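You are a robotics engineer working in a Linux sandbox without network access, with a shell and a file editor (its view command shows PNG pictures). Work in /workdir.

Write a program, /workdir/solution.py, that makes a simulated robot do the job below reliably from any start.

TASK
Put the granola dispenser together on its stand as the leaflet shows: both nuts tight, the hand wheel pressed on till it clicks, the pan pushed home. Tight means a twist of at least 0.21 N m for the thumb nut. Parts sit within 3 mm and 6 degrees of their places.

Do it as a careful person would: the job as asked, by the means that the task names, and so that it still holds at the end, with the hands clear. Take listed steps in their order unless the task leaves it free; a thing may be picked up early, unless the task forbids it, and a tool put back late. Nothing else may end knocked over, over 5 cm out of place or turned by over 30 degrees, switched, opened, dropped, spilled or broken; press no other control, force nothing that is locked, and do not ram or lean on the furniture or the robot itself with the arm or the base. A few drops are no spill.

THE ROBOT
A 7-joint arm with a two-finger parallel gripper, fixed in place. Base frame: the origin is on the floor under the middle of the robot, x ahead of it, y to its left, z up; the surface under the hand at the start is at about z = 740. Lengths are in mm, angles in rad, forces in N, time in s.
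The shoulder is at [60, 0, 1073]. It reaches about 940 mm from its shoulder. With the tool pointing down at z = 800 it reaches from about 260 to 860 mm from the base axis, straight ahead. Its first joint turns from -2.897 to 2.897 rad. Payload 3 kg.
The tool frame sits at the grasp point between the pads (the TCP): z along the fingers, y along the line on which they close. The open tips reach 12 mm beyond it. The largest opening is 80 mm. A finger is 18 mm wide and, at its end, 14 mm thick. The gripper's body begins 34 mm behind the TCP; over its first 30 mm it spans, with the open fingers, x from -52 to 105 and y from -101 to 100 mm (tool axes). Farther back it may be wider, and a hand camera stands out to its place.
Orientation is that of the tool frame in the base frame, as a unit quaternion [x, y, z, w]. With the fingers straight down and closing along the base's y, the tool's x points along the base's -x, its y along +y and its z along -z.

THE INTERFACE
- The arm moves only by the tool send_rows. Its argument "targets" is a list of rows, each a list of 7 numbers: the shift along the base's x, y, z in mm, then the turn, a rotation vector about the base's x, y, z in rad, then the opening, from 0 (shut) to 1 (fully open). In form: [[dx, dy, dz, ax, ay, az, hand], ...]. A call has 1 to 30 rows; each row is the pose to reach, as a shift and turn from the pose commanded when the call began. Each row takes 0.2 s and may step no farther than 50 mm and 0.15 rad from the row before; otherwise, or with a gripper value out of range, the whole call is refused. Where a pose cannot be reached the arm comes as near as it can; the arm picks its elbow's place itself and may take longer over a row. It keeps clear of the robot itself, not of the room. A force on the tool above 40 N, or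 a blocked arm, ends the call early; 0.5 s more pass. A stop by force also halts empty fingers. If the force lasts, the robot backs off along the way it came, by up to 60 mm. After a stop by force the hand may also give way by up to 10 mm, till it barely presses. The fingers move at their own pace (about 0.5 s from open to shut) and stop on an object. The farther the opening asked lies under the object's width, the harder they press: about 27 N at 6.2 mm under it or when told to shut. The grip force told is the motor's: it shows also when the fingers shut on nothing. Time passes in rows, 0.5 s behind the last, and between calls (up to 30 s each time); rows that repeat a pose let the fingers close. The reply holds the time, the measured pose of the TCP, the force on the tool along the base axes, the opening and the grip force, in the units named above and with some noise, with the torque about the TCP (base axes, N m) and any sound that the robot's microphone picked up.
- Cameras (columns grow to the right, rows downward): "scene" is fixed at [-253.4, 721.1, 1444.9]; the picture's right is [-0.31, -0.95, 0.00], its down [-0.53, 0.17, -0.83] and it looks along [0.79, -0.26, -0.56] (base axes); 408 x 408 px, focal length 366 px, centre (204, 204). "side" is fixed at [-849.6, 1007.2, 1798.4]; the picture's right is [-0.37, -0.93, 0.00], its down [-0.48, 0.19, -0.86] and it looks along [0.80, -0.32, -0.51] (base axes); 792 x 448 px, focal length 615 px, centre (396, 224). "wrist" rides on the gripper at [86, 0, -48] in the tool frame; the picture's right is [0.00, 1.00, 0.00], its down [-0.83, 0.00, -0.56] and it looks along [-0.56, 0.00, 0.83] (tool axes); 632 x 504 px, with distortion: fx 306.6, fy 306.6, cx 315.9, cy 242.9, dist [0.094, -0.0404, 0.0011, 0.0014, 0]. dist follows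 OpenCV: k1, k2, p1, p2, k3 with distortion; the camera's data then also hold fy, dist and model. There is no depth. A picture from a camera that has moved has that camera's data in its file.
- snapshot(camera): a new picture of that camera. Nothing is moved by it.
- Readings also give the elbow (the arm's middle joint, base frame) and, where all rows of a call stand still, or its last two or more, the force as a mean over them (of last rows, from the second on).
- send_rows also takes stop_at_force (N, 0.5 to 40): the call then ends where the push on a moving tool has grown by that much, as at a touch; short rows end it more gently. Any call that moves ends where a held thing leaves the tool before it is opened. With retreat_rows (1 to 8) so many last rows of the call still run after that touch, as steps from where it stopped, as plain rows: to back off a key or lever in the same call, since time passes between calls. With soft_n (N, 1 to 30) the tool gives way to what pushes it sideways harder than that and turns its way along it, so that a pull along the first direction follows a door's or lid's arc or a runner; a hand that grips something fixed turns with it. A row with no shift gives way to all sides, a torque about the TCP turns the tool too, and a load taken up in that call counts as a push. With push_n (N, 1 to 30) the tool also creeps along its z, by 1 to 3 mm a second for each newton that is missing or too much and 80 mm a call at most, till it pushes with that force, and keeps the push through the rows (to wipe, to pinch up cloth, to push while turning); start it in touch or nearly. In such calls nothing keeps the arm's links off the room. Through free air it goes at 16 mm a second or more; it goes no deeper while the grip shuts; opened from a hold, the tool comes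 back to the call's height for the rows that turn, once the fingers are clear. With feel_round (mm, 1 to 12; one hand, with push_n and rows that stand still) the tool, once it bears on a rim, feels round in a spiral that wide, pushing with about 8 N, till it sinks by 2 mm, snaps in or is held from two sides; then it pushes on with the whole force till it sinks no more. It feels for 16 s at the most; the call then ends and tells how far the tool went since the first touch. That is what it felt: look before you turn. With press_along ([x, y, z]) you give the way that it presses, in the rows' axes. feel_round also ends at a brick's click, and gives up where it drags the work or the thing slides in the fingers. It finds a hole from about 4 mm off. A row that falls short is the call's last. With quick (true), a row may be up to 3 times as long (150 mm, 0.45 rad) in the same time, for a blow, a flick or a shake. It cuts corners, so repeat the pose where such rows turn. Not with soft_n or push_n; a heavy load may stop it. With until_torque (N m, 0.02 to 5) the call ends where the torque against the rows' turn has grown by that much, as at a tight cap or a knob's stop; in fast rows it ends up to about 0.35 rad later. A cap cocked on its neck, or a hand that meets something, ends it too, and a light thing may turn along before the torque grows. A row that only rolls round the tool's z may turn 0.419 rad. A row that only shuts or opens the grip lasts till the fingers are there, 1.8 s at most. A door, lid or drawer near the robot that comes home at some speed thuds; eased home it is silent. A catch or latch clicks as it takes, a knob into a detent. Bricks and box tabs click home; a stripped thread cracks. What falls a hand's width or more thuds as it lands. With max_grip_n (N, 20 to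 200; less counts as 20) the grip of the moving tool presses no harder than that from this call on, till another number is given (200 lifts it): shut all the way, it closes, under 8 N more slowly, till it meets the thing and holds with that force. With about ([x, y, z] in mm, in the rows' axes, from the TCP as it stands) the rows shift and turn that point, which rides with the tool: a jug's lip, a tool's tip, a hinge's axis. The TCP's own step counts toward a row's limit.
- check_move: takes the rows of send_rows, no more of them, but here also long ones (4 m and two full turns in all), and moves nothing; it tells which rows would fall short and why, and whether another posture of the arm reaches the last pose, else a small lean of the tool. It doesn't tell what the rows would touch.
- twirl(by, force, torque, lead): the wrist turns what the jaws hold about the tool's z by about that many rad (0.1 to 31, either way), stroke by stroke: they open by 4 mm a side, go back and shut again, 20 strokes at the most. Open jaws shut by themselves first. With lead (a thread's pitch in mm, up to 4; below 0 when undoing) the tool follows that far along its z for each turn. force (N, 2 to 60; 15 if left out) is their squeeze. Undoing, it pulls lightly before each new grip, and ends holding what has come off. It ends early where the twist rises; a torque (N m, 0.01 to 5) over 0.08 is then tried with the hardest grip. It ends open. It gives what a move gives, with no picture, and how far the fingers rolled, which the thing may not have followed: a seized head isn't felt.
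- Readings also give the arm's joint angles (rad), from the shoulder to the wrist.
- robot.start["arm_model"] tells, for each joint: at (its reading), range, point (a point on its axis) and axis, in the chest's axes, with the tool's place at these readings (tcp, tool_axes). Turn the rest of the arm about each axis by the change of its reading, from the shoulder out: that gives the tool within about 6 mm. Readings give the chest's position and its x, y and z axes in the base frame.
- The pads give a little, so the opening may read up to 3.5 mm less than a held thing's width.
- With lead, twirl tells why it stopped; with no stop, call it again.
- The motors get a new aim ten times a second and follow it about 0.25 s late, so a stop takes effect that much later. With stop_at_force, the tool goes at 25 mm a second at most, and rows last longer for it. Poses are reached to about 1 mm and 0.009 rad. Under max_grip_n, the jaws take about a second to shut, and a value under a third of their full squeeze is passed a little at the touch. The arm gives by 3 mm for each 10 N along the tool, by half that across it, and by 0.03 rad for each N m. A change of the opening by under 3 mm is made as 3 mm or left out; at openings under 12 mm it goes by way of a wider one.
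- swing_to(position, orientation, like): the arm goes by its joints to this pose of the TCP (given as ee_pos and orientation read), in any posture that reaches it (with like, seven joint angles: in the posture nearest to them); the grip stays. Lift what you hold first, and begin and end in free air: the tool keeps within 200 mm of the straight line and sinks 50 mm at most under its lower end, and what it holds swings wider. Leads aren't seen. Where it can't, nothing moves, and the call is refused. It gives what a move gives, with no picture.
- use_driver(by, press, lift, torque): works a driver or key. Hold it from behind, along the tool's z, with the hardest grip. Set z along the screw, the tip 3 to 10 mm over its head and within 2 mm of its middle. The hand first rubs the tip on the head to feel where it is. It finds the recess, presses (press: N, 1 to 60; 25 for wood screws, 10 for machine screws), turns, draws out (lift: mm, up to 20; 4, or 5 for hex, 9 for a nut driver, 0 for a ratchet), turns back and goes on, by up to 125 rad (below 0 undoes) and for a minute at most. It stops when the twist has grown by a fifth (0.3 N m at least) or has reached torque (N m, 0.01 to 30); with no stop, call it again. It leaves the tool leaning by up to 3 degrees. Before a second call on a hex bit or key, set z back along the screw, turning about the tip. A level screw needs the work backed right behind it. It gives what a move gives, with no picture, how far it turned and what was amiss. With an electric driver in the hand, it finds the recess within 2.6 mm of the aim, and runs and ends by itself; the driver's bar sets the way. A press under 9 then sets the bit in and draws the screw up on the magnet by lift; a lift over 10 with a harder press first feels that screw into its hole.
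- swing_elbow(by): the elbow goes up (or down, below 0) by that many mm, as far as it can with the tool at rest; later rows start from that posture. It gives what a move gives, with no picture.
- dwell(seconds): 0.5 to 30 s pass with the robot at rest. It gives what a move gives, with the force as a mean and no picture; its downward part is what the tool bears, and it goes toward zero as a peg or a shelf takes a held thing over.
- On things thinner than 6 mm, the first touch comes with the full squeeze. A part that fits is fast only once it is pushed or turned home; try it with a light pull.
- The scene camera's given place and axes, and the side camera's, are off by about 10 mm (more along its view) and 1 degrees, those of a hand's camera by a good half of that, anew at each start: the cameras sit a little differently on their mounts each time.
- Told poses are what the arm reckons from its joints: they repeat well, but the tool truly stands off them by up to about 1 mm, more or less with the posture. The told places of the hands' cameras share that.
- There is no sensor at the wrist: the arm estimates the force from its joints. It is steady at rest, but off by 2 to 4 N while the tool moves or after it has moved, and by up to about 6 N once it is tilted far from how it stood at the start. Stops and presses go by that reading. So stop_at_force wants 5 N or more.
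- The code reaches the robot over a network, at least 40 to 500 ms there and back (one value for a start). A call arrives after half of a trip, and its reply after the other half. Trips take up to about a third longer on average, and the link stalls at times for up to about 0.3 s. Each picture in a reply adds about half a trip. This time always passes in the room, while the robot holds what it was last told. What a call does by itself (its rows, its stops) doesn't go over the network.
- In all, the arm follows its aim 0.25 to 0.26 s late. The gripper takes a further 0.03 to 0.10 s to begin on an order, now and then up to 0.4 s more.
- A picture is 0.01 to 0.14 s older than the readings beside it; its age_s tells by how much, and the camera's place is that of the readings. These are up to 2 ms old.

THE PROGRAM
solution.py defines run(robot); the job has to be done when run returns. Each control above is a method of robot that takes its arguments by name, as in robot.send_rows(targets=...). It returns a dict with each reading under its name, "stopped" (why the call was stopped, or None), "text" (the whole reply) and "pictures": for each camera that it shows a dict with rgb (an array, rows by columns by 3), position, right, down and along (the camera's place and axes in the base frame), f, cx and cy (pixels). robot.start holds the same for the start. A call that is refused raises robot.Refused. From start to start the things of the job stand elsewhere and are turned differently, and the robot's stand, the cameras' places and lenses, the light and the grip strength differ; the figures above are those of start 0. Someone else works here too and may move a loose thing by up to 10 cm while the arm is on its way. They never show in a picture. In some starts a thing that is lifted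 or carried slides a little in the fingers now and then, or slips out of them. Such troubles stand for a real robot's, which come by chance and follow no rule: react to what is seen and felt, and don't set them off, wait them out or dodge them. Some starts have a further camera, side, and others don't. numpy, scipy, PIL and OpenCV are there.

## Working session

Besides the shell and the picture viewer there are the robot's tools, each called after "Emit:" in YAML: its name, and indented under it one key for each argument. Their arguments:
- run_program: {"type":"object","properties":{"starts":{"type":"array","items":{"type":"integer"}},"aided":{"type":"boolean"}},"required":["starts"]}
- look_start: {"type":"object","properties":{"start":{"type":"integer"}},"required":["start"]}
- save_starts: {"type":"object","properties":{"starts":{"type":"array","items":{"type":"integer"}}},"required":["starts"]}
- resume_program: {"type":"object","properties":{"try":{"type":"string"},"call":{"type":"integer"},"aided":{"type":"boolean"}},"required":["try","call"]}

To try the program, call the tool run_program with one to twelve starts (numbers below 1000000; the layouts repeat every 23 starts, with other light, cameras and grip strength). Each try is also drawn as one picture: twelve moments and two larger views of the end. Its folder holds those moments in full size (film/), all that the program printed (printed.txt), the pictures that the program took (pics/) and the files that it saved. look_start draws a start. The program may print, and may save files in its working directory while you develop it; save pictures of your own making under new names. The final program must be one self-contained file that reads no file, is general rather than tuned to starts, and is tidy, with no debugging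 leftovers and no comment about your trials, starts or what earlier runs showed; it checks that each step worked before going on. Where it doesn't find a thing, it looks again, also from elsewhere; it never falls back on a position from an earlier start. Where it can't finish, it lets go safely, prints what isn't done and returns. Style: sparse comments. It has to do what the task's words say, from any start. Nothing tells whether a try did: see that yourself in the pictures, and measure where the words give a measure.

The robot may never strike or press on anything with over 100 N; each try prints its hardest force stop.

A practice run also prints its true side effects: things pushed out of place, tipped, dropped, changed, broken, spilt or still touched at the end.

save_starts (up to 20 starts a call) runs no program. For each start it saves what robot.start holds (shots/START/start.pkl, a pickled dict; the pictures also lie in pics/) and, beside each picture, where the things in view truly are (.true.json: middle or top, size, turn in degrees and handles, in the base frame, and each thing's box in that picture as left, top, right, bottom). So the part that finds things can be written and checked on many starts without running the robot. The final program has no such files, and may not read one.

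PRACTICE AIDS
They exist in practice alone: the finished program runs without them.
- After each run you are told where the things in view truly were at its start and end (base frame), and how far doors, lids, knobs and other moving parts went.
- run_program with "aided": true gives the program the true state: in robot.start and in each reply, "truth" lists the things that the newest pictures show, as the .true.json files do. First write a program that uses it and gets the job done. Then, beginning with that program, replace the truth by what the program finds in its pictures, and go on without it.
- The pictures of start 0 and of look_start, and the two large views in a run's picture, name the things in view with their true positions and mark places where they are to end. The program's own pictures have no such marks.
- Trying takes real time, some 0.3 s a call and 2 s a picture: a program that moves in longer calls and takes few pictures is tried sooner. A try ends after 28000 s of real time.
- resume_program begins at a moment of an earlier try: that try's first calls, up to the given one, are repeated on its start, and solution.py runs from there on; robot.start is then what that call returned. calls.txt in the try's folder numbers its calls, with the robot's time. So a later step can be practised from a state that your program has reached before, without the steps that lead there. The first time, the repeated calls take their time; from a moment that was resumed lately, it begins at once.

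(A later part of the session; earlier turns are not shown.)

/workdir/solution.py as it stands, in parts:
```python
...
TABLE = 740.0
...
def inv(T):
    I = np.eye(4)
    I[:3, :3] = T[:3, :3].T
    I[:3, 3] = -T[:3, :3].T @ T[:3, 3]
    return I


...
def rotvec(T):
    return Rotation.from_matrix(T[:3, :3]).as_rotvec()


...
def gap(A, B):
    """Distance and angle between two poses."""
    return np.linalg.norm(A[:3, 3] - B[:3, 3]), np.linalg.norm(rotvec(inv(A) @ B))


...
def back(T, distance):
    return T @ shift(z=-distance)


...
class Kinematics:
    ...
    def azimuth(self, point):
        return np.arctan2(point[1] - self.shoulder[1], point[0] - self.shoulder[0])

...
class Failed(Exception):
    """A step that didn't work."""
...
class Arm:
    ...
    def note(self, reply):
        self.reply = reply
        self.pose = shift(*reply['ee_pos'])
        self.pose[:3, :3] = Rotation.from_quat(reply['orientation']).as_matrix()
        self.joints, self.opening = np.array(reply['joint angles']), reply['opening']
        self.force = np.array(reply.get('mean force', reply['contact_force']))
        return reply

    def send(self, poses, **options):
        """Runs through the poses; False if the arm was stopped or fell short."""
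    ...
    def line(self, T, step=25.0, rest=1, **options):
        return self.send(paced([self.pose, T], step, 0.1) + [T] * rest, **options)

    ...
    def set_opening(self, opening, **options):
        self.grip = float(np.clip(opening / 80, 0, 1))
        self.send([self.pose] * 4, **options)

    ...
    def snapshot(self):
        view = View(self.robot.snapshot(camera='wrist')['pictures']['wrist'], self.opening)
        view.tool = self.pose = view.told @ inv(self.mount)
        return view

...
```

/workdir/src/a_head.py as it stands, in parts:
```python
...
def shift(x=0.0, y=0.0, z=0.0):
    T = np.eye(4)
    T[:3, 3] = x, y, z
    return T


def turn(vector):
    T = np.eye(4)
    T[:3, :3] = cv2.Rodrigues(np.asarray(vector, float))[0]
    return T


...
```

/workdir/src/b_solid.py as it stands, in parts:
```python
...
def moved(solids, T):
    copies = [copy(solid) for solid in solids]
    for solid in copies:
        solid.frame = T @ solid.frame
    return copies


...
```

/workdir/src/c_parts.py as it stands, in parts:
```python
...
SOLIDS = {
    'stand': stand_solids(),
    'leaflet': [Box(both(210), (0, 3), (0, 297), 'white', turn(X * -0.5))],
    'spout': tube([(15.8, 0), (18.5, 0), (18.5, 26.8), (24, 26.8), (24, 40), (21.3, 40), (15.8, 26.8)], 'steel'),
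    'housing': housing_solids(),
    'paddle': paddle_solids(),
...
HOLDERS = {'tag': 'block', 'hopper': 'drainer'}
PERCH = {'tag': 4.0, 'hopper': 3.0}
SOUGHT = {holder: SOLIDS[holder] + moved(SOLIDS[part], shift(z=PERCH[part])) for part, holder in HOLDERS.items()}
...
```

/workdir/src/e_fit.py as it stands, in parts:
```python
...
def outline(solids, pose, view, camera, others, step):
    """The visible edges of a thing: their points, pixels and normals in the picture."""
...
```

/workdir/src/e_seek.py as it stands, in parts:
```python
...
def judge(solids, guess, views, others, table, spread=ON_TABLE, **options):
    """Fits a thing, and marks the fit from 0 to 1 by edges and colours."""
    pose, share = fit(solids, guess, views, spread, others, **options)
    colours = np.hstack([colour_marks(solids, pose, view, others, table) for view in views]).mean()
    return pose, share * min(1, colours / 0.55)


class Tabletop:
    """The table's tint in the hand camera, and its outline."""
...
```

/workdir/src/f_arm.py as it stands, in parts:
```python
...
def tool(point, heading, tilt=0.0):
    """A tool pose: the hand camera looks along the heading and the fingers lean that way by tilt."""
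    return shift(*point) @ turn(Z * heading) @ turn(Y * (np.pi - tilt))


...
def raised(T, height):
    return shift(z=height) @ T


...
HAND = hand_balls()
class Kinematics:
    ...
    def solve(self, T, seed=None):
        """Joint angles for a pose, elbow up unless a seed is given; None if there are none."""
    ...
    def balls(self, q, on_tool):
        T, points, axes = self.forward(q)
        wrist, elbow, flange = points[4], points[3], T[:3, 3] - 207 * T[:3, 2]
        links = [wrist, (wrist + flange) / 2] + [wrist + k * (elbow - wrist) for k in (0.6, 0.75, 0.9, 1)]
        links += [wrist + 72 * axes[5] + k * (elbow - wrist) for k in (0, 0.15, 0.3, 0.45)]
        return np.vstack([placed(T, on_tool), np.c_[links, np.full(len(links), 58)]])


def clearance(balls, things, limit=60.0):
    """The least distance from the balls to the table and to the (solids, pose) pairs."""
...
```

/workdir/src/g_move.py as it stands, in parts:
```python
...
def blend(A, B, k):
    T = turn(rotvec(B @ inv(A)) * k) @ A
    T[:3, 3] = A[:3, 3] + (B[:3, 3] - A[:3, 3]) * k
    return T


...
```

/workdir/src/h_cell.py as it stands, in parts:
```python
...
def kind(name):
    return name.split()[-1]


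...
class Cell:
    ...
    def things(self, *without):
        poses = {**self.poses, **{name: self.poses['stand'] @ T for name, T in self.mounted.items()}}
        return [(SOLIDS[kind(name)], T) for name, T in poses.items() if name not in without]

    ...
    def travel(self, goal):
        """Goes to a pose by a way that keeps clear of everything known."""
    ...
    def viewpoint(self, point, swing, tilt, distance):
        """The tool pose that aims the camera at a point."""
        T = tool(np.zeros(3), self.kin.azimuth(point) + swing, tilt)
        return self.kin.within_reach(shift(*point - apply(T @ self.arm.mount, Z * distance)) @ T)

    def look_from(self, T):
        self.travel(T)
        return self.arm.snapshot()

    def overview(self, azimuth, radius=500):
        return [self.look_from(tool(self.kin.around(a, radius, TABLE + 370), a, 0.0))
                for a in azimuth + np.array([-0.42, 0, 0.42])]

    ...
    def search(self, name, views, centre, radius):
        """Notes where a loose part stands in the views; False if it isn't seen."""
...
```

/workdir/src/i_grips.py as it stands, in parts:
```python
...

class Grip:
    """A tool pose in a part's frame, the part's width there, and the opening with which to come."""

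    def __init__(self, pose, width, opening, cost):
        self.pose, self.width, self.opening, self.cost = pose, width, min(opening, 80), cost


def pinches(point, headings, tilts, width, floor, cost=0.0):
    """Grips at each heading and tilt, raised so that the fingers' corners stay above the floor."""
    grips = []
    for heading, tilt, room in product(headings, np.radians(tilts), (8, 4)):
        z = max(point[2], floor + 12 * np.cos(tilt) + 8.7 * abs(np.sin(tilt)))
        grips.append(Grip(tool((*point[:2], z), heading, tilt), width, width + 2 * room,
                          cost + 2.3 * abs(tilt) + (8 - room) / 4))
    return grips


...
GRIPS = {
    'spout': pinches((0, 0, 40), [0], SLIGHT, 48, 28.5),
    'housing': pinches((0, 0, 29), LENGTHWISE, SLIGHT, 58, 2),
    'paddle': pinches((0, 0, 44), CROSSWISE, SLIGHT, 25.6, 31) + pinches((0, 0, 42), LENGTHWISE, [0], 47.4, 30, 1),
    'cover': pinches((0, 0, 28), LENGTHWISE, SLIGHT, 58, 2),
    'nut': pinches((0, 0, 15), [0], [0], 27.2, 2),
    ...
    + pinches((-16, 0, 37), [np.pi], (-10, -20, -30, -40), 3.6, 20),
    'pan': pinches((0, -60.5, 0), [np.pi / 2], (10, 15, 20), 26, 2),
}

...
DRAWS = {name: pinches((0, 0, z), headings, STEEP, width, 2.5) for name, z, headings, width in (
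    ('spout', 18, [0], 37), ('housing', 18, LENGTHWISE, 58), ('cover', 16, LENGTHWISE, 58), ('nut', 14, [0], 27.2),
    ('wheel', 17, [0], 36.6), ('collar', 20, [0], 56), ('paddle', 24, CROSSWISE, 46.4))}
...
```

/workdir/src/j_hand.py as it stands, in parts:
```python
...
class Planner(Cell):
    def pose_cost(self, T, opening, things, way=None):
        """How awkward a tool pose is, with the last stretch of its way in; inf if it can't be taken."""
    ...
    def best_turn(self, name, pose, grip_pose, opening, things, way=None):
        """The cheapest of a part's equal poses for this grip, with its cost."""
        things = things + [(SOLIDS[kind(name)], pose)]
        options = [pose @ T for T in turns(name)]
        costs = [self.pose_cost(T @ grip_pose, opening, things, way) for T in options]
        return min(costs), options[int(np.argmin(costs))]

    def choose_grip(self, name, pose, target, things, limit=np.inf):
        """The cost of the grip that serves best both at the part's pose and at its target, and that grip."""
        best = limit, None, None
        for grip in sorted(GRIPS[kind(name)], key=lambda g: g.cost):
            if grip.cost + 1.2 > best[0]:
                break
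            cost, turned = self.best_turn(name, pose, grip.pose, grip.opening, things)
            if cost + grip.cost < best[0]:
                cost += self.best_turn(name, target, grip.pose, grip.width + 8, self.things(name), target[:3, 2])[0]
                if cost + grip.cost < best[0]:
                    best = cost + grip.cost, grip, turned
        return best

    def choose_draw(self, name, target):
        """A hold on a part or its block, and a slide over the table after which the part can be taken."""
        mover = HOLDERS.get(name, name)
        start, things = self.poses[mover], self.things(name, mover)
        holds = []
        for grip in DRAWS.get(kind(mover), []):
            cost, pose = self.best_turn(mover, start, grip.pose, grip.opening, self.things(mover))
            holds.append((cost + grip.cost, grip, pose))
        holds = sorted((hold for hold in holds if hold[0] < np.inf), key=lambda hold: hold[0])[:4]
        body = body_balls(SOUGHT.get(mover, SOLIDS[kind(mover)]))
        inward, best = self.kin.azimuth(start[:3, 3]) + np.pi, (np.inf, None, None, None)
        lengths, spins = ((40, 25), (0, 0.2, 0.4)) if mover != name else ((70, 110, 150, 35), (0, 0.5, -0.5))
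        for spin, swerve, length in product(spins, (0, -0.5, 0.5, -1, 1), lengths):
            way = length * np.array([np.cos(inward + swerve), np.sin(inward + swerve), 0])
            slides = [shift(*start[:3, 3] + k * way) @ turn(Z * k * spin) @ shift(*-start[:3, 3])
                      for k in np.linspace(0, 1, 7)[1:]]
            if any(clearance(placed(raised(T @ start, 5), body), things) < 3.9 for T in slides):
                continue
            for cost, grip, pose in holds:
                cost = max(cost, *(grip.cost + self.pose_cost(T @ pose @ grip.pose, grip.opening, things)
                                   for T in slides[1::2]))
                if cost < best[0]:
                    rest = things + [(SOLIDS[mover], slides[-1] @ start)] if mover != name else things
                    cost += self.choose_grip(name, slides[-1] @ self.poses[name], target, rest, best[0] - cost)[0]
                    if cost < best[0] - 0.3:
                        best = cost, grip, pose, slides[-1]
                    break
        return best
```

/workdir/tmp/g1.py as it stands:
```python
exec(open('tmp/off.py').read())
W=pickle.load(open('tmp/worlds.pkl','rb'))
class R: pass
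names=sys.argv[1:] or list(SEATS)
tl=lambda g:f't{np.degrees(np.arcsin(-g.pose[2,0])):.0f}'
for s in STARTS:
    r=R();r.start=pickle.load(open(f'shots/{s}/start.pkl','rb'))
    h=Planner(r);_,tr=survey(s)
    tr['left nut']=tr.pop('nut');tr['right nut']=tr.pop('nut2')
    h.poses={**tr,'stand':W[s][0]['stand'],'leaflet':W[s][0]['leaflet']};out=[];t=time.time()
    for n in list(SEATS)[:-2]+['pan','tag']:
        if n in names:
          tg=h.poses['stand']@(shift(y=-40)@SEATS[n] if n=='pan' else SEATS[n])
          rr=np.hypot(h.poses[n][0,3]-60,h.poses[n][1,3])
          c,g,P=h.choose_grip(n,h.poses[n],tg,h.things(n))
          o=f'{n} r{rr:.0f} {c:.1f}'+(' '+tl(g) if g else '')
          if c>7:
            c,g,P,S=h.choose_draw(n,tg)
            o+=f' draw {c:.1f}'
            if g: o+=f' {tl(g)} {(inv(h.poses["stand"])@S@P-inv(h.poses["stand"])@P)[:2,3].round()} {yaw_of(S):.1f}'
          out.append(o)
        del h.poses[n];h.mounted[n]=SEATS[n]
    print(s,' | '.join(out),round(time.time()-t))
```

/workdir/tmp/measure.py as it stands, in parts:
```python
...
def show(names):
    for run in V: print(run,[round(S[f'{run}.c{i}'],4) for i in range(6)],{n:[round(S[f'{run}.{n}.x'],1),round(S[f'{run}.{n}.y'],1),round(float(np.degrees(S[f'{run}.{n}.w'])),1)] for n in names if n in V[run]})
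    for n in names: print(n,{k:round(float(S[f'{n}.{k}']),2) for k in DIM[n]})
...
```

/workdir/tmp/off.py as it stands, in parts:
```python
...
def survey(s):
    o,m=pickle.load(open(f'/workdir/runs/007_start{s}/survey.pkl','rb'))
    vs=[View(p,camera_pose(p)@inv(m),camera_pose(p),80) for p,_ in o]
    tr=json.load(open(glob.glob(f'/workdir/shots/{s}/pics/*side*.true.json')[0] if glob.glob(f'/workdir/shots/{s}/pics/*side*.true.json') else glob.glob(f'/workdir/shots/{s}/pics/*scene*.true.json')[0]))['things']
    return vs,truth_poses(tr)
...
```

```bash
cd /workdir && cat > tmp/g3.py <<'E'
exec(open('tmp/off.py').read())
W=pickle.load(open('tmp/worlds.pkl','rb'))
class R: pass
s=0
r=R();r.start=pickle.load(open(f'shots/{s}/start.pkl','rb'))
h=Planner(r);_,tr=survey(s)
h.poses={k:tr[k] for k in ('tag','block','drainer','pan')};h.poses.update(stand=W[s][0]['stand'],leaflet=W[s][0]['leaflet'])
h.mounted={n:SEATS[n] for n in list(SEATS)[:-2]}
def why(T,op=30):
    q=h.kin.solve(T);b=h.kin.balls(q,HAND);o=[]
    for n in ['stand']+list(h.mounted):
        P=h.poses['stand']@h.mounted.get(n,np.eye(4))
        bb=b.copy();bb[:,2]+=100
        c=clearance(bb,[(SOLIDS[kind(n)],raised(P,100))],15)
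        if c<15:o.append(f'{n} {c:.0f}')
    return o+[f'table {(b[:,2]-b[:,3]).min()-740:.0f}']
for dy in (0,-30,-45,-60):
  for t in (10,15,20,25):
    G=pinches((0,-60.5,0),[np.pi/2],[t],26,2)[0]
    print(dy,t,why(h.poses['stand']@shift(y=dy)@SEATS['pan']@G.pose))
for t in (15,20,25,30):
    print('push',t,why(h.poses['stand']@tool((0,-80,26),np.pi/2,np.radians(t))))
for t in (30,40,50,60):
    for hd in (np.pi/2,): 
      T=h.poses['stand']@tool((0,-80,26),-hd,-np.radians(t))
      print('rolled',t,h.kin.solve(T) is not None and why(T))
E
python tmp/g3.py
```

```text
0 10 ['stand -7', 'spout -3', 'housing -3', 'paddle -17', 'cover 6', 'wheel -26', 'collar 13', 'hopper -5', 'table 49']
0 15 ['stand -6', 'spout 2', 'housing -1', 'paddle -8', 'wheel -19', 'hopper 13', 'table 40']
0 20 ['stand -0', 'spout 7', 'housing 5', 'paddle 1', 'wheel -9', 'table 31']
0 25 ['stand 4', 'spout 10', 'housing 11', 'paddle 10', 'wheel 2', 'table 22']
-30 10 ['paddle 10', 'wheel 1', 'table 48']
-30 15 ['wheel 11', 'table 40']
-30 20 ['table 31']
-30 25 ['table 22']
-45 10 ['table 48']
-45 15 ['table 40']
-45 20 ['table 31']
-45 25 ['table 22']
-60 10 ['table 48']
-60 15 ['table 40']
-60 20 ['table 31']
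-60 25 ['table 22']
push 15 ['stand 14', 'paddle 13', 'wheel 4', 'table 43']
push 20 ['wheel 10', 'table 33']
push 25 ['wheel 14', 'table 24']
push 30 ['table 15']
rolled 30 ['stand -4', 'spout -6', 'housing -5', 'paddle -5', 'wheel -2', 'table 34']
rolled 40 ['stand 5', 'spout 8', 'housing 3', 'paddle -2', 'cover 14', 'wheel -8', 'table 23']
rolled 50 False
rolled 60 False
```

```bash
cd /workdir && python - <<'E'
s=open('src/i_grips.py').read()
a=s.index('class Grip');b=s.index('def pinches')
s=s[:a]+'''class Grip:
    """A tool pose in a part's frame, the part's width there, and the pose and opening with which to come."""

    def __init__(self, pose, width, opening, cost):
        self.pose = self.entry = pose
        self.width, self.opening, self.cost = width, min(opening, 80), cost

    def askew(self, vector, cost):
        """The same grip entered askew: the part turns into it as the fingers shut."""
        grip = Grip(self.pose, self.width, self.opening, self.cost + cost)
        grip.entry = shift(*self.pose[:3, 3]) @ turn(vector) @ shift(*-self.pose[:3, 3]) @ self.pose
        return grip


'''+s[b:]
s=s.replace("pinches((0, -60.5, 0), [np.pi / 2], (10, 15, 20), 26, 2),\n}","pinches((0, -64, 0), [np.pi / 2], (15, 20), 26, 2),\n}\nGRIPS['tag'] += [grip.askew(X * a, 30 * a) for grip in GRIPS['tag'][::2] for a in np.radians((5, 10, 16, 22, 27))]")
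s=s.replace("70, 2)\n","70, 2)[::2]\nDRAWS['block'] += [grip.askew(Z * 0.17, 1.5) for grip in DRAWS['block']]\n")
open('src/i_grips.py','w').write(s)
s=open('src/j_hand.py').read()
s=s.replace("self.best_turn(name, pose, grip.pose, grip.opening, things)","self.best_turn(name, pose, grip.entry, grip.opening, things)")
s=s.replace("self.best_turn(mover, start, grip.pose, grip.opening, self.things(mover))","self.best_turn(mover, start, grip.entry, grip.opening, self.things(mover))")
s=s.replace('''                cost = max(cost, *(grip.cost + self.pose_cost(T @ pose @ grip.pose, grip.opening, things)
                                   for T in slides[1::2]))
''','''                ends = pose @ grip.entry, slides[-1] @ pose @ grip.pose
                cost = max(cost, *(grip.cost + self.pose_cost(blend(*ends, k), grip.opening, things)
                                   for k in (0.33, 0.67, 1)))
''')
open('src/j_hand.py','w').write(s)
s=open('tmp/g1.py').read()
s=s.replace("tl=lambda g:f't{np.degrees(np.arcsin(-g.pose[2,0])):.0f}'","tl=lambda g:f't{np.degrees(np.arcsin(-g.pose[2,0])):.0f}/a{np.degrees(gap(g.pose,g.entry)[1]):.0f}'").replace("if c>7:","if c>6:")
open('tmp/g1.py','w').write(s)
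E
python tmp/g1.py tag pan
```

```text
0 pan r830 inf draw 6.8 t20/a0 [ 19. -67.] 0.0 | tag r807 4.9 t-30/a0 8
2 pan r831 inf draw 6.8 t20/a0 [  30. -106.] 0.0 | tag r797 18.5 t-20/a22 draw 6.5 t25/a0 [  4. -40.] 0.4 13
3 pan r813 inf draw 6.6 t20/a0 [  8. -34.] 0.0 | tag r797 4.0 t-30/a0 7
5 pan r826 inf draw 6.5 t20/a0 [ 17. -68.] 0.0 | tag r811 6.5 t-30/a5 draw inf 9
6 pan r872 inf draw 7.3 t-30/a0 [ -1. -70.] 0.0 | tag r818 13.6 t5/a10 draw 5.4 t25/a0 [ -8. -39.] 0.4 14
7 pan r824 inf draw 7.1 t-30/a0 [ 18. -68.] 0.0 | tag r788 2.8 t-30/a0 7
10 pan r828 inf draw 6.5 t20/a0 [ 19. -67.] 0.0 | tag r839 16.5 t5/a16 draw 10.7 t-15/a0 [-19. -35.] 0.4 12
13 pan r810 7.4 t20/a0 draw 6.5 t10/a0 [ 16. -68.] 0.0 | tag r827 5.3 t-40/a0 8
16 pan r839 inf draw 6.6 t20/a0 [ 12. -33.] 0.0 | tag r835 23.6 t-20/a27 draw inf 8
17 pan r843 inf draw 6.5 t20/a0 [ 21. -67.] 0.0 | tag r833 14.2 t5/a16 draw 8.9 t15/a0 [  1. -25.] 0.4 12
21 pan r842 9.0 t20/a0 draw 6.5 t20/a0 [ 18. -68.] 0.0 | tag r860 17.1 t5/a22 draw 10.0 t-35/a0 [-16. -37.] 0.4 13
22 pan r841 inf draw 7.3 t25/a0 [  43. -144.] 0.0 | tag r803 7.0 t5/a5 draw 5.1 t25/a0 [  4. -40.] 0.2 13
```

```bash
cd /workdir && mv src/j_hand.py src/j_plan.py && cat > src/k_hand.py <<'E'


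# ---------------------------------------------------------------- picking and placing

class Handler(Planner):
    def relocate(self, name):
        """Looks for a loose part again: round where it was, then over the whole table."""
        last = self.poses.pop(name, None)
        self.poses.pop(HOLDERS.get(name), None)
        if last is not None:
            spot = np.r_[last[:2, 3], TABLE]
            for swing, tilt in ((0, -0.2), (0.7, 0.0)):
                if self.search(name, [self.look_from(self.viewpoint(spot, swing, tilt, 400))], spot, 170):
                    return
        stand = self.poses['stand'][:3, 3]
        for swing, radius in ((0.1, 500), (-0.25, 380), (0.3, 580)):
            if self.search(name, self.overview(self.kin.azimuth(stand) + swing, radius), stand, 650):
                return
        raise Failed('it was not found')

    def confirm(self, name, view):
        """Refits a loose part in a close view; False if it isn't where it was."""
        holder = HOLDERS.get(name)
        for what in (holder, name) if holder else (name,):
            guess = raised(self.poses[holder], PERCH[name]) if holder and what == name else self.poses[what]
            pose, mark = judge(SOUGHT.get(what, SOLIDS[kind(what)]), guess, [view], self.things(name, holder),
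                               self.table, reaches=(12, 8, 5, 3, 2), step=2.0)
            if mark < 0.42:
                return False
            self.poses[what] = pose
        return True

    def grasp(self, name, mover, grip, turned):
        """Looks at a thing once more and shuts the fingers on it; False if it wasn't there to be held."""
        arm, turning = self.arm, inv(self.poses[mover]) @ turned
        arm.set_opening(grip.opening)
        view = self.look_from(back(turned @ grip.entry, 60))
        if not self.confirm(name, view):
            self.relocate(name)
            return False
        T = self.poses[mover] @ turning @ grip.entry
        if gap(T, turned @ grip.entry)[0] > 8 or self.pose_cost(T, grip.opening - 1, self.things()) == np.inf:
            return False
        self.line(back(T, 55), 10)
        if arm.line(back(T, 30), 5, stop_at_force=8) and arm.line(T, 2.5, stop_at_force=7):
            arm.set_opening(0)
            if -4.5 < arm.opening - grip.width < 3 and arm.opening > 0.3:
                return True
            arm.set_opening(grip.opening)
        arm.line(back(arm.pose, 60))
        return False

    def draw(self, name, grip, turned, slide):
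        """Slides a part, or the block that it stands in, to where the part can be taken."""
        mover = HOLDERS.get(name, name)
        if self.grasp(name, mover, grip, turned):
            start = self.arm.aim
            self.arm.line(raised(slide @ turned @ grip.pose, 0.7), 8)
            for what in {name, mover}:
                self.poses[what] = self.arm.pose @ inv(start @ inv(grip.entry) @ grip.pose) @ self.poses[what]
            self.arm.set_opening(grip.opening)
            self.line(back(self.arm.aim, 60))

    def pick(self, name, target):
        for _ in range(8):
            if name not in self.poses:
                self.relocate(name)
            cost, grip, turned = self.choose_grip(name, self.poses[name], target, self.things(name))
            if cost > 6:
                other, *draw = self.choose_draw(name, target)
                if other < cost:
                    self.draw(name, *draw)
                    continue
            if grip is None:
                raise Failed('no grip within reach')
            if self.grasp(name, name, grip, turned):
                self.held, self.in_hand, self.grip = name, inv(grip.pose), grip
                del self.poses[name]
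                self.line(raised(self.arm.aim, 14), 4)
                self.line(raised(self.arm.aim, 45), 15)
                return
        raise Failed('it could not be gripped')

    def assembly(self):
        return SOLIDS['stand'] + [solid for name, T in self.mounted.items() for solid in moved(SOLIDS[kind(name)], T)]

    def sight(self):
        """Measures, in one picture, how the part lies in the fingers and where the stand is."""
        view = self.arm.snapshot()
        solids = SOLIDS[kind(self.held)]
        part, share = fit(solids, view.tool @ self.in_hand, [view], IN_HAND, self.things(), (10, 6, 4, 3, 2), 1.5)
        self.in_hand = inv(view.tool) @ part
        others = [(solids, part)] + self.things('stand', *self.mounted)
        stand, share = fit(self.assembly(), self.poses['stand'], [view], FIXED, others, (5, 3, 2), 2.0)
        if share > 0.4:
            self.poses['stand'] = stand

    def tool_at(self, seat, height=0.0):
        """The tool pose that holds the part this high over its seat."""
        return self.poses['stand'] @ seat @ shift(z=height) @ inv(self.in_hand)

    def height_over(self, seat):
        return (inv(self.poses['stand'] @ seat) @ self.arm.pose @ self.in_hand)[2, 3]

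    def bring(self, seat, height):
        """Carries the part to this height over its seat and lines it up; gives the seat as it is turned."""
        stand = self.poses['stand']
        cost, pose = self.best_turn(self.held, stand @ seat, inv(self.in_hand), self.grip.width + 8, self.things(),
                                    (stand @ seat)[:3, 2])
        if cost == np.inf:
            raise Failed('its place is out of reach')
        seat = inv(stand) @ pose
        self.travel(self.tool_at(seat, height + 25))
        self.sight()
        self.line(self.tool_at(seat, height), 8)
        self.sight()
        return seat

    def lower(self, seat, entry, force=6):
        """Lowers the part into its seat, slowly where it may touch; gives the height at which it stopped."""
        self.line(self.tool_at(seat, entry + 3), 3)
        heights = [entry + 3]
        while heights[-1] > -3:
            heights.append(heights[-1] - (1.2 if heights[-1] > entry - 5 or heights[-1] < 6 else 3.5))
        self.arm.send([self.tool_at(seat, h) for h in heights[1:]], stop_at_force=force)
        return self.height_over(seat)

    def let_go(self):
        self.arm.set_opening(self.grip.width + 9)
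        self.held = None
        self.line(back(self.arm.aim, 12), 5)
        self.line(back(self.arm.aim, 40))

    def put(self, name, entry):
        self.pick(name, self.poses['stand'] @ SEATS[name])
        seat = self.bring(SEATS[name], entry + 8)
        for _ in range(5):
            if self.lower(seat, entry) < 2:
                self.mounted[name] = seat
                self.let_go()
                return
            self.line(self.tool_at(seat, entry + 6), 6)
            self.sight()
        raise Failed('it does not go in')
E
sed -i 's/^LOOSE = .*/IN_HAND = np.array([1.5, 1.5, 1.5, 0.02, 0.02, 0.02])\nFIXED = np.array([0.4, 0.4, 0.25, 0.0005, 0.0005, 0.002])/' src/e_fit.py
cat > tmp/dev.py <<'E'


# ======== development hooks
import pickle as _pk, traceback as _tb
_log=open('log.txt','w',buffering=1)
def L(*a): print(*a,file=_log)
_J=[None];_n=[0,0]
def _six(T): return ' '.join(f'{v:.1f}' for v in T[:3,3])+' / '+' '.join(f'{v:.1f}' for v in np.degrees(rotvec(T)))
class _Rob:
    def __init__(s,r): s._r=r;s.start=r.start;s.Refused=r.Refused
    def __getattr__(s,k):
        f=getattr(s._r,k)
        def g(**kw):
            _n[0]+=1
            r=f(**kw)
            if k=='snapshot': _n[1]+=1;_J[0].truth=r.get('truth');return r
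            t=[l for l in r['text'].split('\n') if not l.startswith(('time','ee_pos','orientation','contact_force','wrist_torque','opening','finger_force','joint','elbow','chest'))]
            o={a:b for a,b in kw.items() if a not in('targets','position','orientation','like')}
            L(f"  #{_n[0]} {k[:5]}{len(kw.get('targets',[])) or ''} {o or ''} t{r['time']:.0f} p{r['ee_pos']} F{np.round(r['contact_force'],1).tolist()} o{r['opening']} g{r['finger_force']}",' '.join(t)[:330])
            return r
        return g
_fit0=fit;_quiet=[0];_shots=[]
def fit(solids,guess,views,spread,others=(),*a,**k):
    P,q=_fit0(solids,guess,views,spread,others,*a,**k)
    if not _quiet[0]:
        n=next((n for n,s in {**SOLIDS,**{a+'+':b for a,b in SOUGHT.items()}}.items() if s is solids),'asm')
        L(f'    fit{len(_shots)} {n} q{q:.2f} d {_six(inv(guess)@P)}')
        v=views[-1];_,uv,_=outline(solids,P,v,v.camera,others,2)
        if not hasattr(v,'num'):
            v.num=len(_shots);_pk.dump({a:b for a,b in v.__dict__.items() if a not in('image','fingers','edge_maps')},open(f'v{v.num:03d}.pkl','wb'))
        _shots.append((n,v.num,guess,P,q,uv));_pk.dump(_shots,open('fits.pkl','wb'))
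    return P,q
_seek0=seek
def seek(*a,**k):
    _quiet[0]+=1
    P,m=_seek0(*a,**k);_quiet[0]-=1
    L(f'    seek {a[0]} {m:.2f}',None if P is None else _six(P));return P,m
def _wrap(cls,name,show=None):
    f=getattr(cls,name)
    def g(self,*a,**k):
        L(name,*[x for x in a if isinstance(x,(str,int,float))])
        try: r=f(self,*a,**k)
        except Exception as e: L(name,'RAISED',repr(e));raise
        if show: L(name,'->',show(self,r,a))
        return r
    setattr(cls,name,g)
_tl=lambda g:g and f't{np.degrees(np.arcsin(-g.pose[2,0])):.0f}/a{np.degrees(gap(g.pose,g.entry)[1]):.0f} w{g.width}'
_wrap(Handler,'pick');_wrap(Handler,'relocate');_wrap(Handler,'grasp',lambda s,r,a:(r,_tl(a[2])))
_wrap(Handler,'choose_draw',lambda s,r,a:(round(r[0],1),_tl(r[1])))
_wrap(Handler,'lower',lambda s,r,a:(r,_six(inv(s.poses['stand']@a[0])@s.arm.pose@s.in_hand)))
_wrap(Handler,'sight',lambda s,r,a:'in hand '+_six(s.grip.pose@s.in_hand)+' stand '+_six(s.poses['stand']))
def _save(j,tag):
    L('STATE',tag,'call',_n[0])
    _pk.dump(dict(poses=j.poses,mounted=j.mounted,table=j.table.__dict__,mount=j.arm.mount,told=j.arm.told_mount,grip=j.arm.grip,kin=j.kin.__dict__),open(f'state_{tag}.pkl','wb'))
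def _load(cls,robot,path):
    d=_pk.load(open(path,'rb'))
    j=cls.__new__(cls);a=j.arm=Arm.__new__(Arm);a.robot=robot
    a.kin=j.kin=Kinematics.__new__(Kinematics);a.kin.__dict__=d['kin'];a.grip=d['grip'];a.mount=d['mount'];a.told_mount=d['told']
    j.poses,j.mounted=d['poses'],d['mounted'];j.held=j.in_hand=None
    j.table=Tabletop.__new__(Tabletop);j.table.__dict__=d['table']
    _J[0]=j;a.note(robot.dwell(seconds=0.5))
    return j
E
cat > tmp/run1.py <<'E'

def run(robot):
    j=_J[0]=Handler(_Rob(robot))
    try:
        j.survey();_save(j,'survey')
        for n,e in (('spout',26.8),('housing',68.6),('paddle',29),('cover',24.6)):
            j.put(n,e);_save(j,n)
    except Exception: L(_tb.format_exc());print('failed')
E
cat > tmp/sheet.py <<'E'
import pickle,sys,cv2,numpy as np
d=sys.argv[1];F=pickle.load(open(f'{d}/fits.pkl','rb'));cols=int(sys.argv[2]);sc=float(sys.argv[3])
nums=[]
for a in sys.argv[4:]:
    for i in (range(int(a.split('-')[0]),int(a.split('-')[1])+1) if '-' in a else [int(a)]):
        if i<len(F) and F[i][1] not in nums: nums.append(F[i][1])
ims=[]
for n in nums:
    im=cv2.resize(pickle.load(open(f'{d}/v{n:03d}.pkl','rb'))['rgb'][...,::-1],None,fx=sc,fy=sc,interpolation=cv2.INTER_CUBIC).copy()
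    fs=[(i,f) for i,f in enumerate(F) if f[1]==n]
    for k,(i,f) in enumerate(fs):
        for u in ((f[5]+.5)*sc).astype(int): cv2.rectangle(im,tuple(map(int,u)),(int(u[0]+(sc>1.2)),int(u[1]+(sc>1.2))),[(255,0,255),(255,255,0),(0,255,255)][k%3],-1)
    im=im[::-1,::-1].copy()
    cv2.putText(im,' '.join(f'{i}:{f[0]} {f[4]:.2f}' for i,f in fs)[:70],(4,im.shape[0]-8),0,.5,(255,255,255),1)
    ims.append(im)
while len(ims)%cols: ims.append(ims[0]*0)
cv2.imwrite('/workdir/tmp/a.png',np.vstack([np.hstack(ims[i:i+cols]) for i in range(0,len(ims),cols)]))
E
cat src/[a-z]_*.py tmp/dev.py tmp/run1.py > solution.py
```

```text
(no output)
```

Emit:
run_program:
  starts: [1]

```text
start 1: the program ran to its end; ended at 188 s after 84 calls; force stops 0; side effects: none; picture: runs/009_start1/film.png
truly, at the start (base frame, mm): steel spout middle [459.0, 342.0, 760.0], turned -49.0 degrees; wheel housing middle [305.0, 485.0, 762.0], turned -54.0 degrees; housing cover middle [356.0, 621.0, 760.0], turned -30.0 degrees; paddle wheel middle [490.0, 542.0, 761.0], turned -65.0 degrees; sealing collar middle [625.0, 163.0, 751.0], turned -60.0 degrees; clear hopper middle [830.0, 411.0, 799.0], turned -75.0 degrees; hopper lid middle [923.0, 214.0, 756.0], turned -76.0 degrees; spill pan middle [507.0, 698.0, 748.0], turned 45.0 degrees; granola name tag middle [620.0, 575.0, 764.0], turned -26.0 degrees; thumb nut middle [725.0, 45.0, 747.0], turned -54.0 degrees; thumb nut middle [808.0, 121.0, 747.0], turned -21.0 degrees; black hand wheel middle [671.0, 100.0, 753.0], turned -68.0 degrees
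truly, at the end (base frame, mm): steel spout middle [640.0, 400.0, 847.0], turned -93.0 degrees; wheel housing middle [640.0, 399.0, 877.0], turned 135.0 degrees; housing cover middle [358.0, 625.0, 760.0], turned -30.0 degrees; paddle wheel middle [634.0, 392.0, 892.0], turned -45.0 degrees; sealing collar middle [625.0, 163.0, 751.0], turned -60.0 degrees; clear hopper middle [830.0, 411.0, 799.0], turned -75.0 degrees; hopper lid middle [923.0, 214.0, 756.0], turned -76.0 degrees; spill pan middle [507.0, 698.0, 748.0], turned 45.0 degrees; granola name tag middle [620.0, 575.0, 764.0], turned -26.0 degrees; thumb nut middle [725.0, 45.0, 747.0], turned -54.0 degrees; thumb nut middle [808.0, 121.0, 747.0], turned -21.0 degrees; black hand wheel middle [671.0, 100.0, 753.0], turned -68.0 degrees; card block middle [620.0, 575.0, 747.0], turned -26.0 degrees; granola dispenser leaflet middle [647.0, 798.0, 873.0], turned -47.0 degrees
failed
```

```bash
cd /workdir && cut -c1-260 runs/009_start1/log.txt | tail -n +8; python tmp/sheet.py runs/009_start1 4 0.75 3-40
```

```text
  #8 send_22  t19 p[611.7, 399.9, 1024.4] F[2.0, 1.1, 0.4] o80.0 g0.1 
  #10 send_14  t23 p[650.7, 373.2, 1023.9] F[0.1, -0.1, 0.0] o80.0 g0.0 
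  #12 send_14  t27 p[540.1, 332.4, 997.3] F[1.3, 1.8, -0.8] o80.0 g0.1 
  #14 send_15  t31 p[614.1, 424.5, 1023.4] F[-1.0, 0.2, -0.3] o80.0 g0.1 
    fit2 stand q0.91 d 3.7 -1.5 0.1 / 0.1 -0.1 -0.3
    seek paddle 0.82 498.7 545.5 740.0 / -0.0 -0.0 -65.6
    seek block 0.86 619.4 574.8 739.9 / -0.0 -0.0 154.5
    seek collar 0.86 624.3 162.7 740.0 / -0.0 -0.0 0.0
    seek drainer 0.83 828.8 411.1 740.3 / -0.0 0.1 15.6
    seek lid 0.92 922.5 214.5 740.1 / 0.0 -0.0 -0.0
    seek cover 0.87 355.6 620.3 739.8 / 0.0 -0.1 150.0
    seek housing 0.89 304.6 484.8 739.7 / -0.0 -0.0 126.5
    seek pan 0.84 498.9 705.4 739.7 / -0.0 -0.0 44.8
    seek spout 0.81 458.2 341.9 739.9 / 0.0 -0.0 0.0
    seek wheel 0.88 671.1 99.5 740.0 / -0.0 -0.0 0.0
    seek nut 0.73 807.0 121.0 740.0 / -0.0 -0.0 0.0
    seek nut 0.81 725.5 44.9 740.0 / 0.0 0.0 -0.0
STATE survey call 15
pick spout
grasp spout spout
  #16 send_3  t42 p[614.1, 424.6, 1023.5] F[-1.0, 0.2, -0.1] o64.0 g0.1 mean force: [-1.04, 0.24, -0.11]
  #17 send_20  t47 p[458.0, 341.7, 840.4] F[1.0, 0.7, 0.8] o64.0 g0.0 
    fit3 spout q0.81 d -0.5 0.2 -0.1 / 0.0 0.0 0.0
  #19 send_3  t49 p[457.8, 341.5, 835.1] F[0.8, -1.0, 0.2] o64.0 g0.1 
  #20 send_5 {'stop_at_force': 8} t51 p[458.4, 341.9, 810.7] F[0.7, 0.1, 0.3] o64.0 g0.1 
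  #21 send_13 {'stop_at_force': 7} t54 p[457.6, 341.9, 780.3] F[0.0, -0.2, 0.3] o64.0 g0.0 
  #22 send_3  t56 p[457.6, 341.7, 780.2] F[-0.1, -0.2, 0.3] o48.2 g40.0 mean force: [-0.08, -0.23, 0.21]
grasp -> (True, 't0/a0 w48')
  #23 send_4  t58 p[457.4, 341.7, 794.4] F[-0.9, -1.0, -1.1] o48.2 g40.4 
  #24 send_6  t60 p[457.8, 342.2, 839.1] F[-0.8, 0.0, -1.6] o48.2 g40.4 
  #25 send_21  t65 p[639.1, 398.9, 927.6] F[0.0, -0.1, 0.2] o48.2 g40.5 
sight
    fit4 spout q0.84 d 0.8 -0.1 0.0 / -0.2 -0.0 -0.0
    fit5 asm q0.93 d -0.1 -0.1 -0.4 / 0.0 -0.0 0.0
sight -> in hand 0.8 -0.1 0.0 / -0.2 -0.0 -0.0 stand 639.3 399.5 739.7 / 0.1 -0.1 -44.9
  #27 send_4  t67 p[638.1, 399.2, 901.9] F[-0.4, -0.4, 0.0] o48.2 g40.9 
sight
    fit6 spout q0.85 d 0.2 0.0 -0.1 / 0.0 -0.1 -0.0
    fit7 asm q0.93 d 0.1 0.1 -0.1 / 0.0 -0.0 0.0
sight -> in hand 1.0 -0.0 -0.1 / -0.2 -0.1 0.0 stand 639.4 399.5 739.6 / 0.1 -0.1 -44.9
lower 26.8
  #29 send_2  t69 p[638.0, 399.3, 897.8] F[0.8, 0.3, -0.3] o48.2 g40.0 
  #30 send_18 {'stop_at_force': 6} t73 p[638.4, 399.7, 867.0] F[-1.8, -0.1, 3.9] o48.2 g40.2 
lower -> (np.float64(-0.830885832298442), '0.1 0.4 -0.8 / -0.2 -0.0 0.1')
  #31 send_3  t75 p[638.4, 399.7, 867.1] F[-0.4, 0.3, 0.1] o57.1 g0.4 mean force: [-0.34, 0.25, 0.15]
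  #32 send_3  t76 p[638.2, 399.8, 877.2] F[1.0, -0.8, -0.6] o57.1 g0.0 
  #33 send_5  t78 p[638.1, 399.5, 916.9] F[-1.0, -0.5, -1.8] o57.1 g0.1 
STATE spout call 33
pick housing
grasp housing housing
  #34 send_3  t80 p[638.1, 399.5, 916.6] F[-0.9, -0.5, -1.7] o74.1 g0.0 mean force: [-0.99, -0.41, -1.62]
  #35 send_30  t87 p[304.9, 484.9, 828.4] F[-0.6, 1.0, 0.3] o74.1 g0.0 
    fit8 housing q0.81 d 0.2 0.5 -0.1 / -0.0 -0.0 -0.1
  #37 send_3  t89 p[304.9, 484.4, 823.6] F[-0.2, 0.7, 0.3] o74.1 g0.1 
  #38 send_5 {'stop_at_force': 8} t91 p[304.0, 484.4, 798.6] F[0.4, 0.4, -0.7] o74.1 g0.0 
  #39 send_12 {'stop_at_force': 7} t94 p[304.0, 484.3, 768.5] F[-0.4, 0.8, 0.0] o74.1 g0.1 
  #40 send_3  t96 p[303.9, 484.2, 768.5] F[-0.5, 0.6, -0.1] o57.8 g40.3 mean force: [-0.51, 0.74, -0.05]
grasp -> (True, 't0/a0 w58')
  #41 send_4  t97 p[303.7, 484.7, 782.9] F[-0.9, -0.4, -0.2] o57.8 g39.8 
  #42 send_6  t99 p[303.8, 484.2, 827.2] F[-0.6, 0.6, -2.4] o57.8 g39.9 
  #43 send_30  t106 p[614.6, 415.1, 986.2] F[-0.5, 0.9, -1.7] o57.8 g40.2 
  #44 send_3  t107 p[638.8, 399.2, 984.8] F[0.8, 0.0, -1.7] o57.8 g39.9 
sight
    fit9 housing q0.77 d 0.2 0.0 0.6 / -0.0 0.2 0.4
    fit10 asm q0.81 d 0.2 0.4 -0.1 / 0.0 0.0 0.1
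sight -> in hand 0.2 0.0 0.6 / -0.0 0.2 0.4 stand 639.9 399.6 739.6 / 0.1 -0.1 -44.9
  #46 send_4  t109 p[639.9, 398.9, 958.9] F[-1.0, 0.1, -1.2] o57.8 g40.1 
sight
    fit11 housing q0.75 d 0.0 -0.0 0.0 / -0.0 -0.0 0.0
    fit12 asm q0.80 d -0.1 -0.2 -0.0 / 0.0 0.0 0.1
sight -> in hand 0.2 -0.0 0.7 / -0.0 0.2 0.4 stand 639.7 399.5 739.6 / 0.2 -0.1 -44.8
lower 68.6
  #48 send_2  t111 p[639.9, 399.3, 953.6] F[0.0, -0.3, -0.9] o57.8 g39.9 
  #49 send_30 {'stop_at_force': 6} t114 p[639.4, 398.6, 933.0] F[-1.3, 0.3, -1.8] o57.8 g40.1 stopped in row 13: the force on the tool changed by as much as was asked; the commanded pose now lies on the row's line, as far along as the tool got
lower -> (np.float64(50.69553893198304), '-0.3 0.3 50.7 / 0.0 0.1 0.0')
  #50 send_4  t116 p[639.3, 399.1, 957.7] F[0.8, -0.2, -2.0] o57.8 g41.0 
sight
    fit13 housing q0.79 d 0.0 0.0 -0.0 / -0.0 -0.0 -0.0
    fit14 asm q0.77 d 0.0 -0.1 0.1 / 0.0 0.0 -0.1
sight -> in hand 0.2 -0.0 0.6 / -0.0 0.1 0.4 stand 639.6 399.4 739.7 / 0.2 -0.1 -44.9
lower 68.6
  #52 send_2  t118 p[639.6, 399.1, 953.8] F[0.0, -0.6, -2.4] o57.8 g40.0 
  #53 send_30 {'stop_at_force': 6} t124 p[640.2, 398.8, 883.6] F[-0.6, -0.2, 0.5] o57.8 g39.9 stopped in row 30: the force on the tool changed by as much as was asked; the commanded pose now lies on the row's line, as far along as the tool got
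lower -> (np.float64(1.1721861542010288), '-0.6 -0.5 1.2 / -0.2 -0.0 0.1')
  #54 send_3  t126 p[639.1, 398.7, 883.4] F[0.5, -0.1, -0.8] o67.7 g0.0 mean force: [0.09, 0.01, -0.54]
  #55 send_3  t127 p[639.5, 398.7, 895.2] F[0.2, 0.3, -0.3] o67.7 g0.1 
  #56 send_5  t129 p[639.3, 398.9, 935.4] F[-0.1, 0.3, 0.1] o67.7 g0.1 
STATE housing call 56
pick paddle
grasp paddle paddle
  #57 send_3  t131 p[639.3, 398.9, 935.3] F[-0.2, 0.5, 0.3] o41.8 g0.0 mean force: [-0.2, 0.4, 0.25]
  #58 send_23  t136 p[498.5, 545.8, 843.8] F[-1.1, -0.4, 0.6] o41.8 g0.0 
    fit15 paddle q0.83 d -0.3 -0.1 -0.2 / -0.0 0.0 0.4
  #60 send_3  t138 p[498.1, 545.5, 838.2] F[0.3, 0.4, 0.3] o41.8 g0.1 
  #61 send_5 {'stop_at_force': 8} t140 p[498.1, 546.0, 814.3] F[0.2, 0.8, -0.1] o41.8 g0.1 
  #62 send_13 {'stop_at_force': 7} t143 p[498.9, 545.5, 784.3] F[0.1, 1.5, -0.2] o41.8 g0.1 
  #63 send_3  t145 p[499.1, 545.2, 784.1] F[-0.3, 1.0, -0.6] o24.6 g40.2 mean force: [-0.3, 0.96, -0.63]
grasp -> (True, 't0/a0 w25.6')
  #64 send_4  t146 p[498.7, 545.9, 797.6] F[-1.1, -0.4, -1.9] o24.6 g40.0 
  #65 send_6  t148 p[498.0, 545.7, 842.6] F[-0.7, 0.2, -1.3] o24.6 g39.6 
  #66 send_22  t154 p[639.4, 398.9, 975.2] F[-0.6, -0.3, -1.6] o24.6 g39.9 
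sight
    fit16 paddle q0.85 d -0.6 -0.1 0.1 / 0.0 0.8 -0.2
    fit17 asm q0.77 d 0.2 0.0 0.4 / -0.0 0.1 -0.1
sight -> in hand -0.6 -0.1 0.1 / 0.0 0.8 -0.2 stand 639.8 399.3 740.1 / 0.2 0.0 -44.9
  #68 send_4  t156 p[639.4, 399.1, 950.0] F[-0.2, -0.5, 1.1] o24.6 g40.3 
sight
    fit18 paddle q0.86 d 0.0 0.0 -0.0 / -0.1 -0.0 -0.0
    fit19 asm q0.76 d -0.3 -0.1 -0.3 / -0.0 0.1 0.1
sight -> in hand -0.6 -0.1 0.1 / -0.1 0.8 -0.2 stand 639.5 399.4 739.8 / 0.2 0.1 -44.9
lower 29
  #70 send_2  t158 p[639.3, 399.0, 944.7] F[-0.1, 0.6, -1.5] o24.6 g40.0 
  #71 send_18 {'stop_at_force': 6} t162 p[639.5, 399.1, 915.1] F[0.0, 0.6, 2.1] o24.6 g40.3 stopped in row 17: the force on the tool changed by as much as was asked; the commanded pose now lies on the row's line, as far along as the tool got
lower -> (np.float64(1.742423866282607), '-0.3 0.2 1.7 / 0.2 0.1 0.2')
  #72 send_3  t163 p[639.4, 399.2, 915.1] F[-0.1, 0.2, 0.6] o34.7 g0.0 mean force: [-0.01, 0.38, 0.79]
  #73 send_3  t165 p[639.5, 399.4, 926.8] F[0.3, 0.8, -0.5] o34.7 g0.0 
  #74 send_5  t166 p[639.1, 398.8, 966.9] F[0.7, -0.4, -0.8] o34.7 g0.1 
STATE paddle call 74
pick cover
grasp cover cover
  #75 send_3  t168 p[639.1, 398.8, 967.1] F[0.9, -0.1, -0.5] o73.8 g0.1 mean force: [0.8, -0.23, -0.47]
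  #76 send_21  t174 p[355.8, 620.7, 827.9] F[-0.7, 0.7, 0.2] o73.8 g0.1 
    fit20 cover q0.81 d 0.2 0.1 -0.4 / 0.0 -0.0 0.0
  #78 send_3  t175 p[355.8, 619.7, 822.5] F[0.1, 0.5, -0.1] o73.8 g0.1 
  #79 send_6 {'stop_at_force': 8} t177 p[355.5, 620.1, 797.5] F[0.4, -0.1, -0.2] o73.8 g0.0 
  #80 send_13 {'stop_at_force': 7} t181 p[355.5, 620.5, 766.8] F[-0.5, -0.7, 0.3] o73.8 g0.0 
  #81 send_3  t182 p[355.5, 620.5, 766.8] F[-0.5, -0.6, 0.7] o57.3 g39.7 mean force: [-0.4, -0.67, 0.61]
grasp -> (True, 't0/a0 w58')
  #82 send_4  t184 p[355.5, 620.1, 781.1] F[-0.2, 0.4, -1.1] o57.3 g39.8 
  #83 send_6  t186 p[355.0, 620.3, 826.6] F[-0.4, 0.9, -1.3] o57.3 g40.1 
  #84 send_30  t188 p[356.2, 622.9, 946.6] F[0.6, 0.1, -0.3] o0.0 g29.2 heard: thud stopped in row 6: the held thing left the tool; the commanded pose is now the measured one
Traceback (most recent call last):
  File "solution.py", line 1372, in run
    j.put(n,e);_save(j,n)
    ~~~~~^^^^^
  File "solution.py", line 1295, in put
    seat = self.bring(SEATS[name], entry + 8)
  File "solution.py", line 1272, in bring
    self.travel(self.tool_at(seat, height + 25))
    ~~~~~~~~~~~^^^^^^^^^^^^^^^^^^^^^^^^^^^^^^^^^
  File "solution.py", line 952, in travel
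    self.move(paced(poses, 30 if self.held else 40, 0.12))
    ~~~~~~~~~^^^^^^^^^^^^^^^^^^^^^^^^^^^^^^^^^^^^^^^^^^^^^
  File "solution.py", line 958, in move
    raise Failed(f"the arm was stopped ({self.arm.reply['stopped'] or 'out of reach'})")
<run_path>.Failed: the arm was stopped (stopped in row 6: the held thing left the tool; the commanded pose is now the measured one)
```

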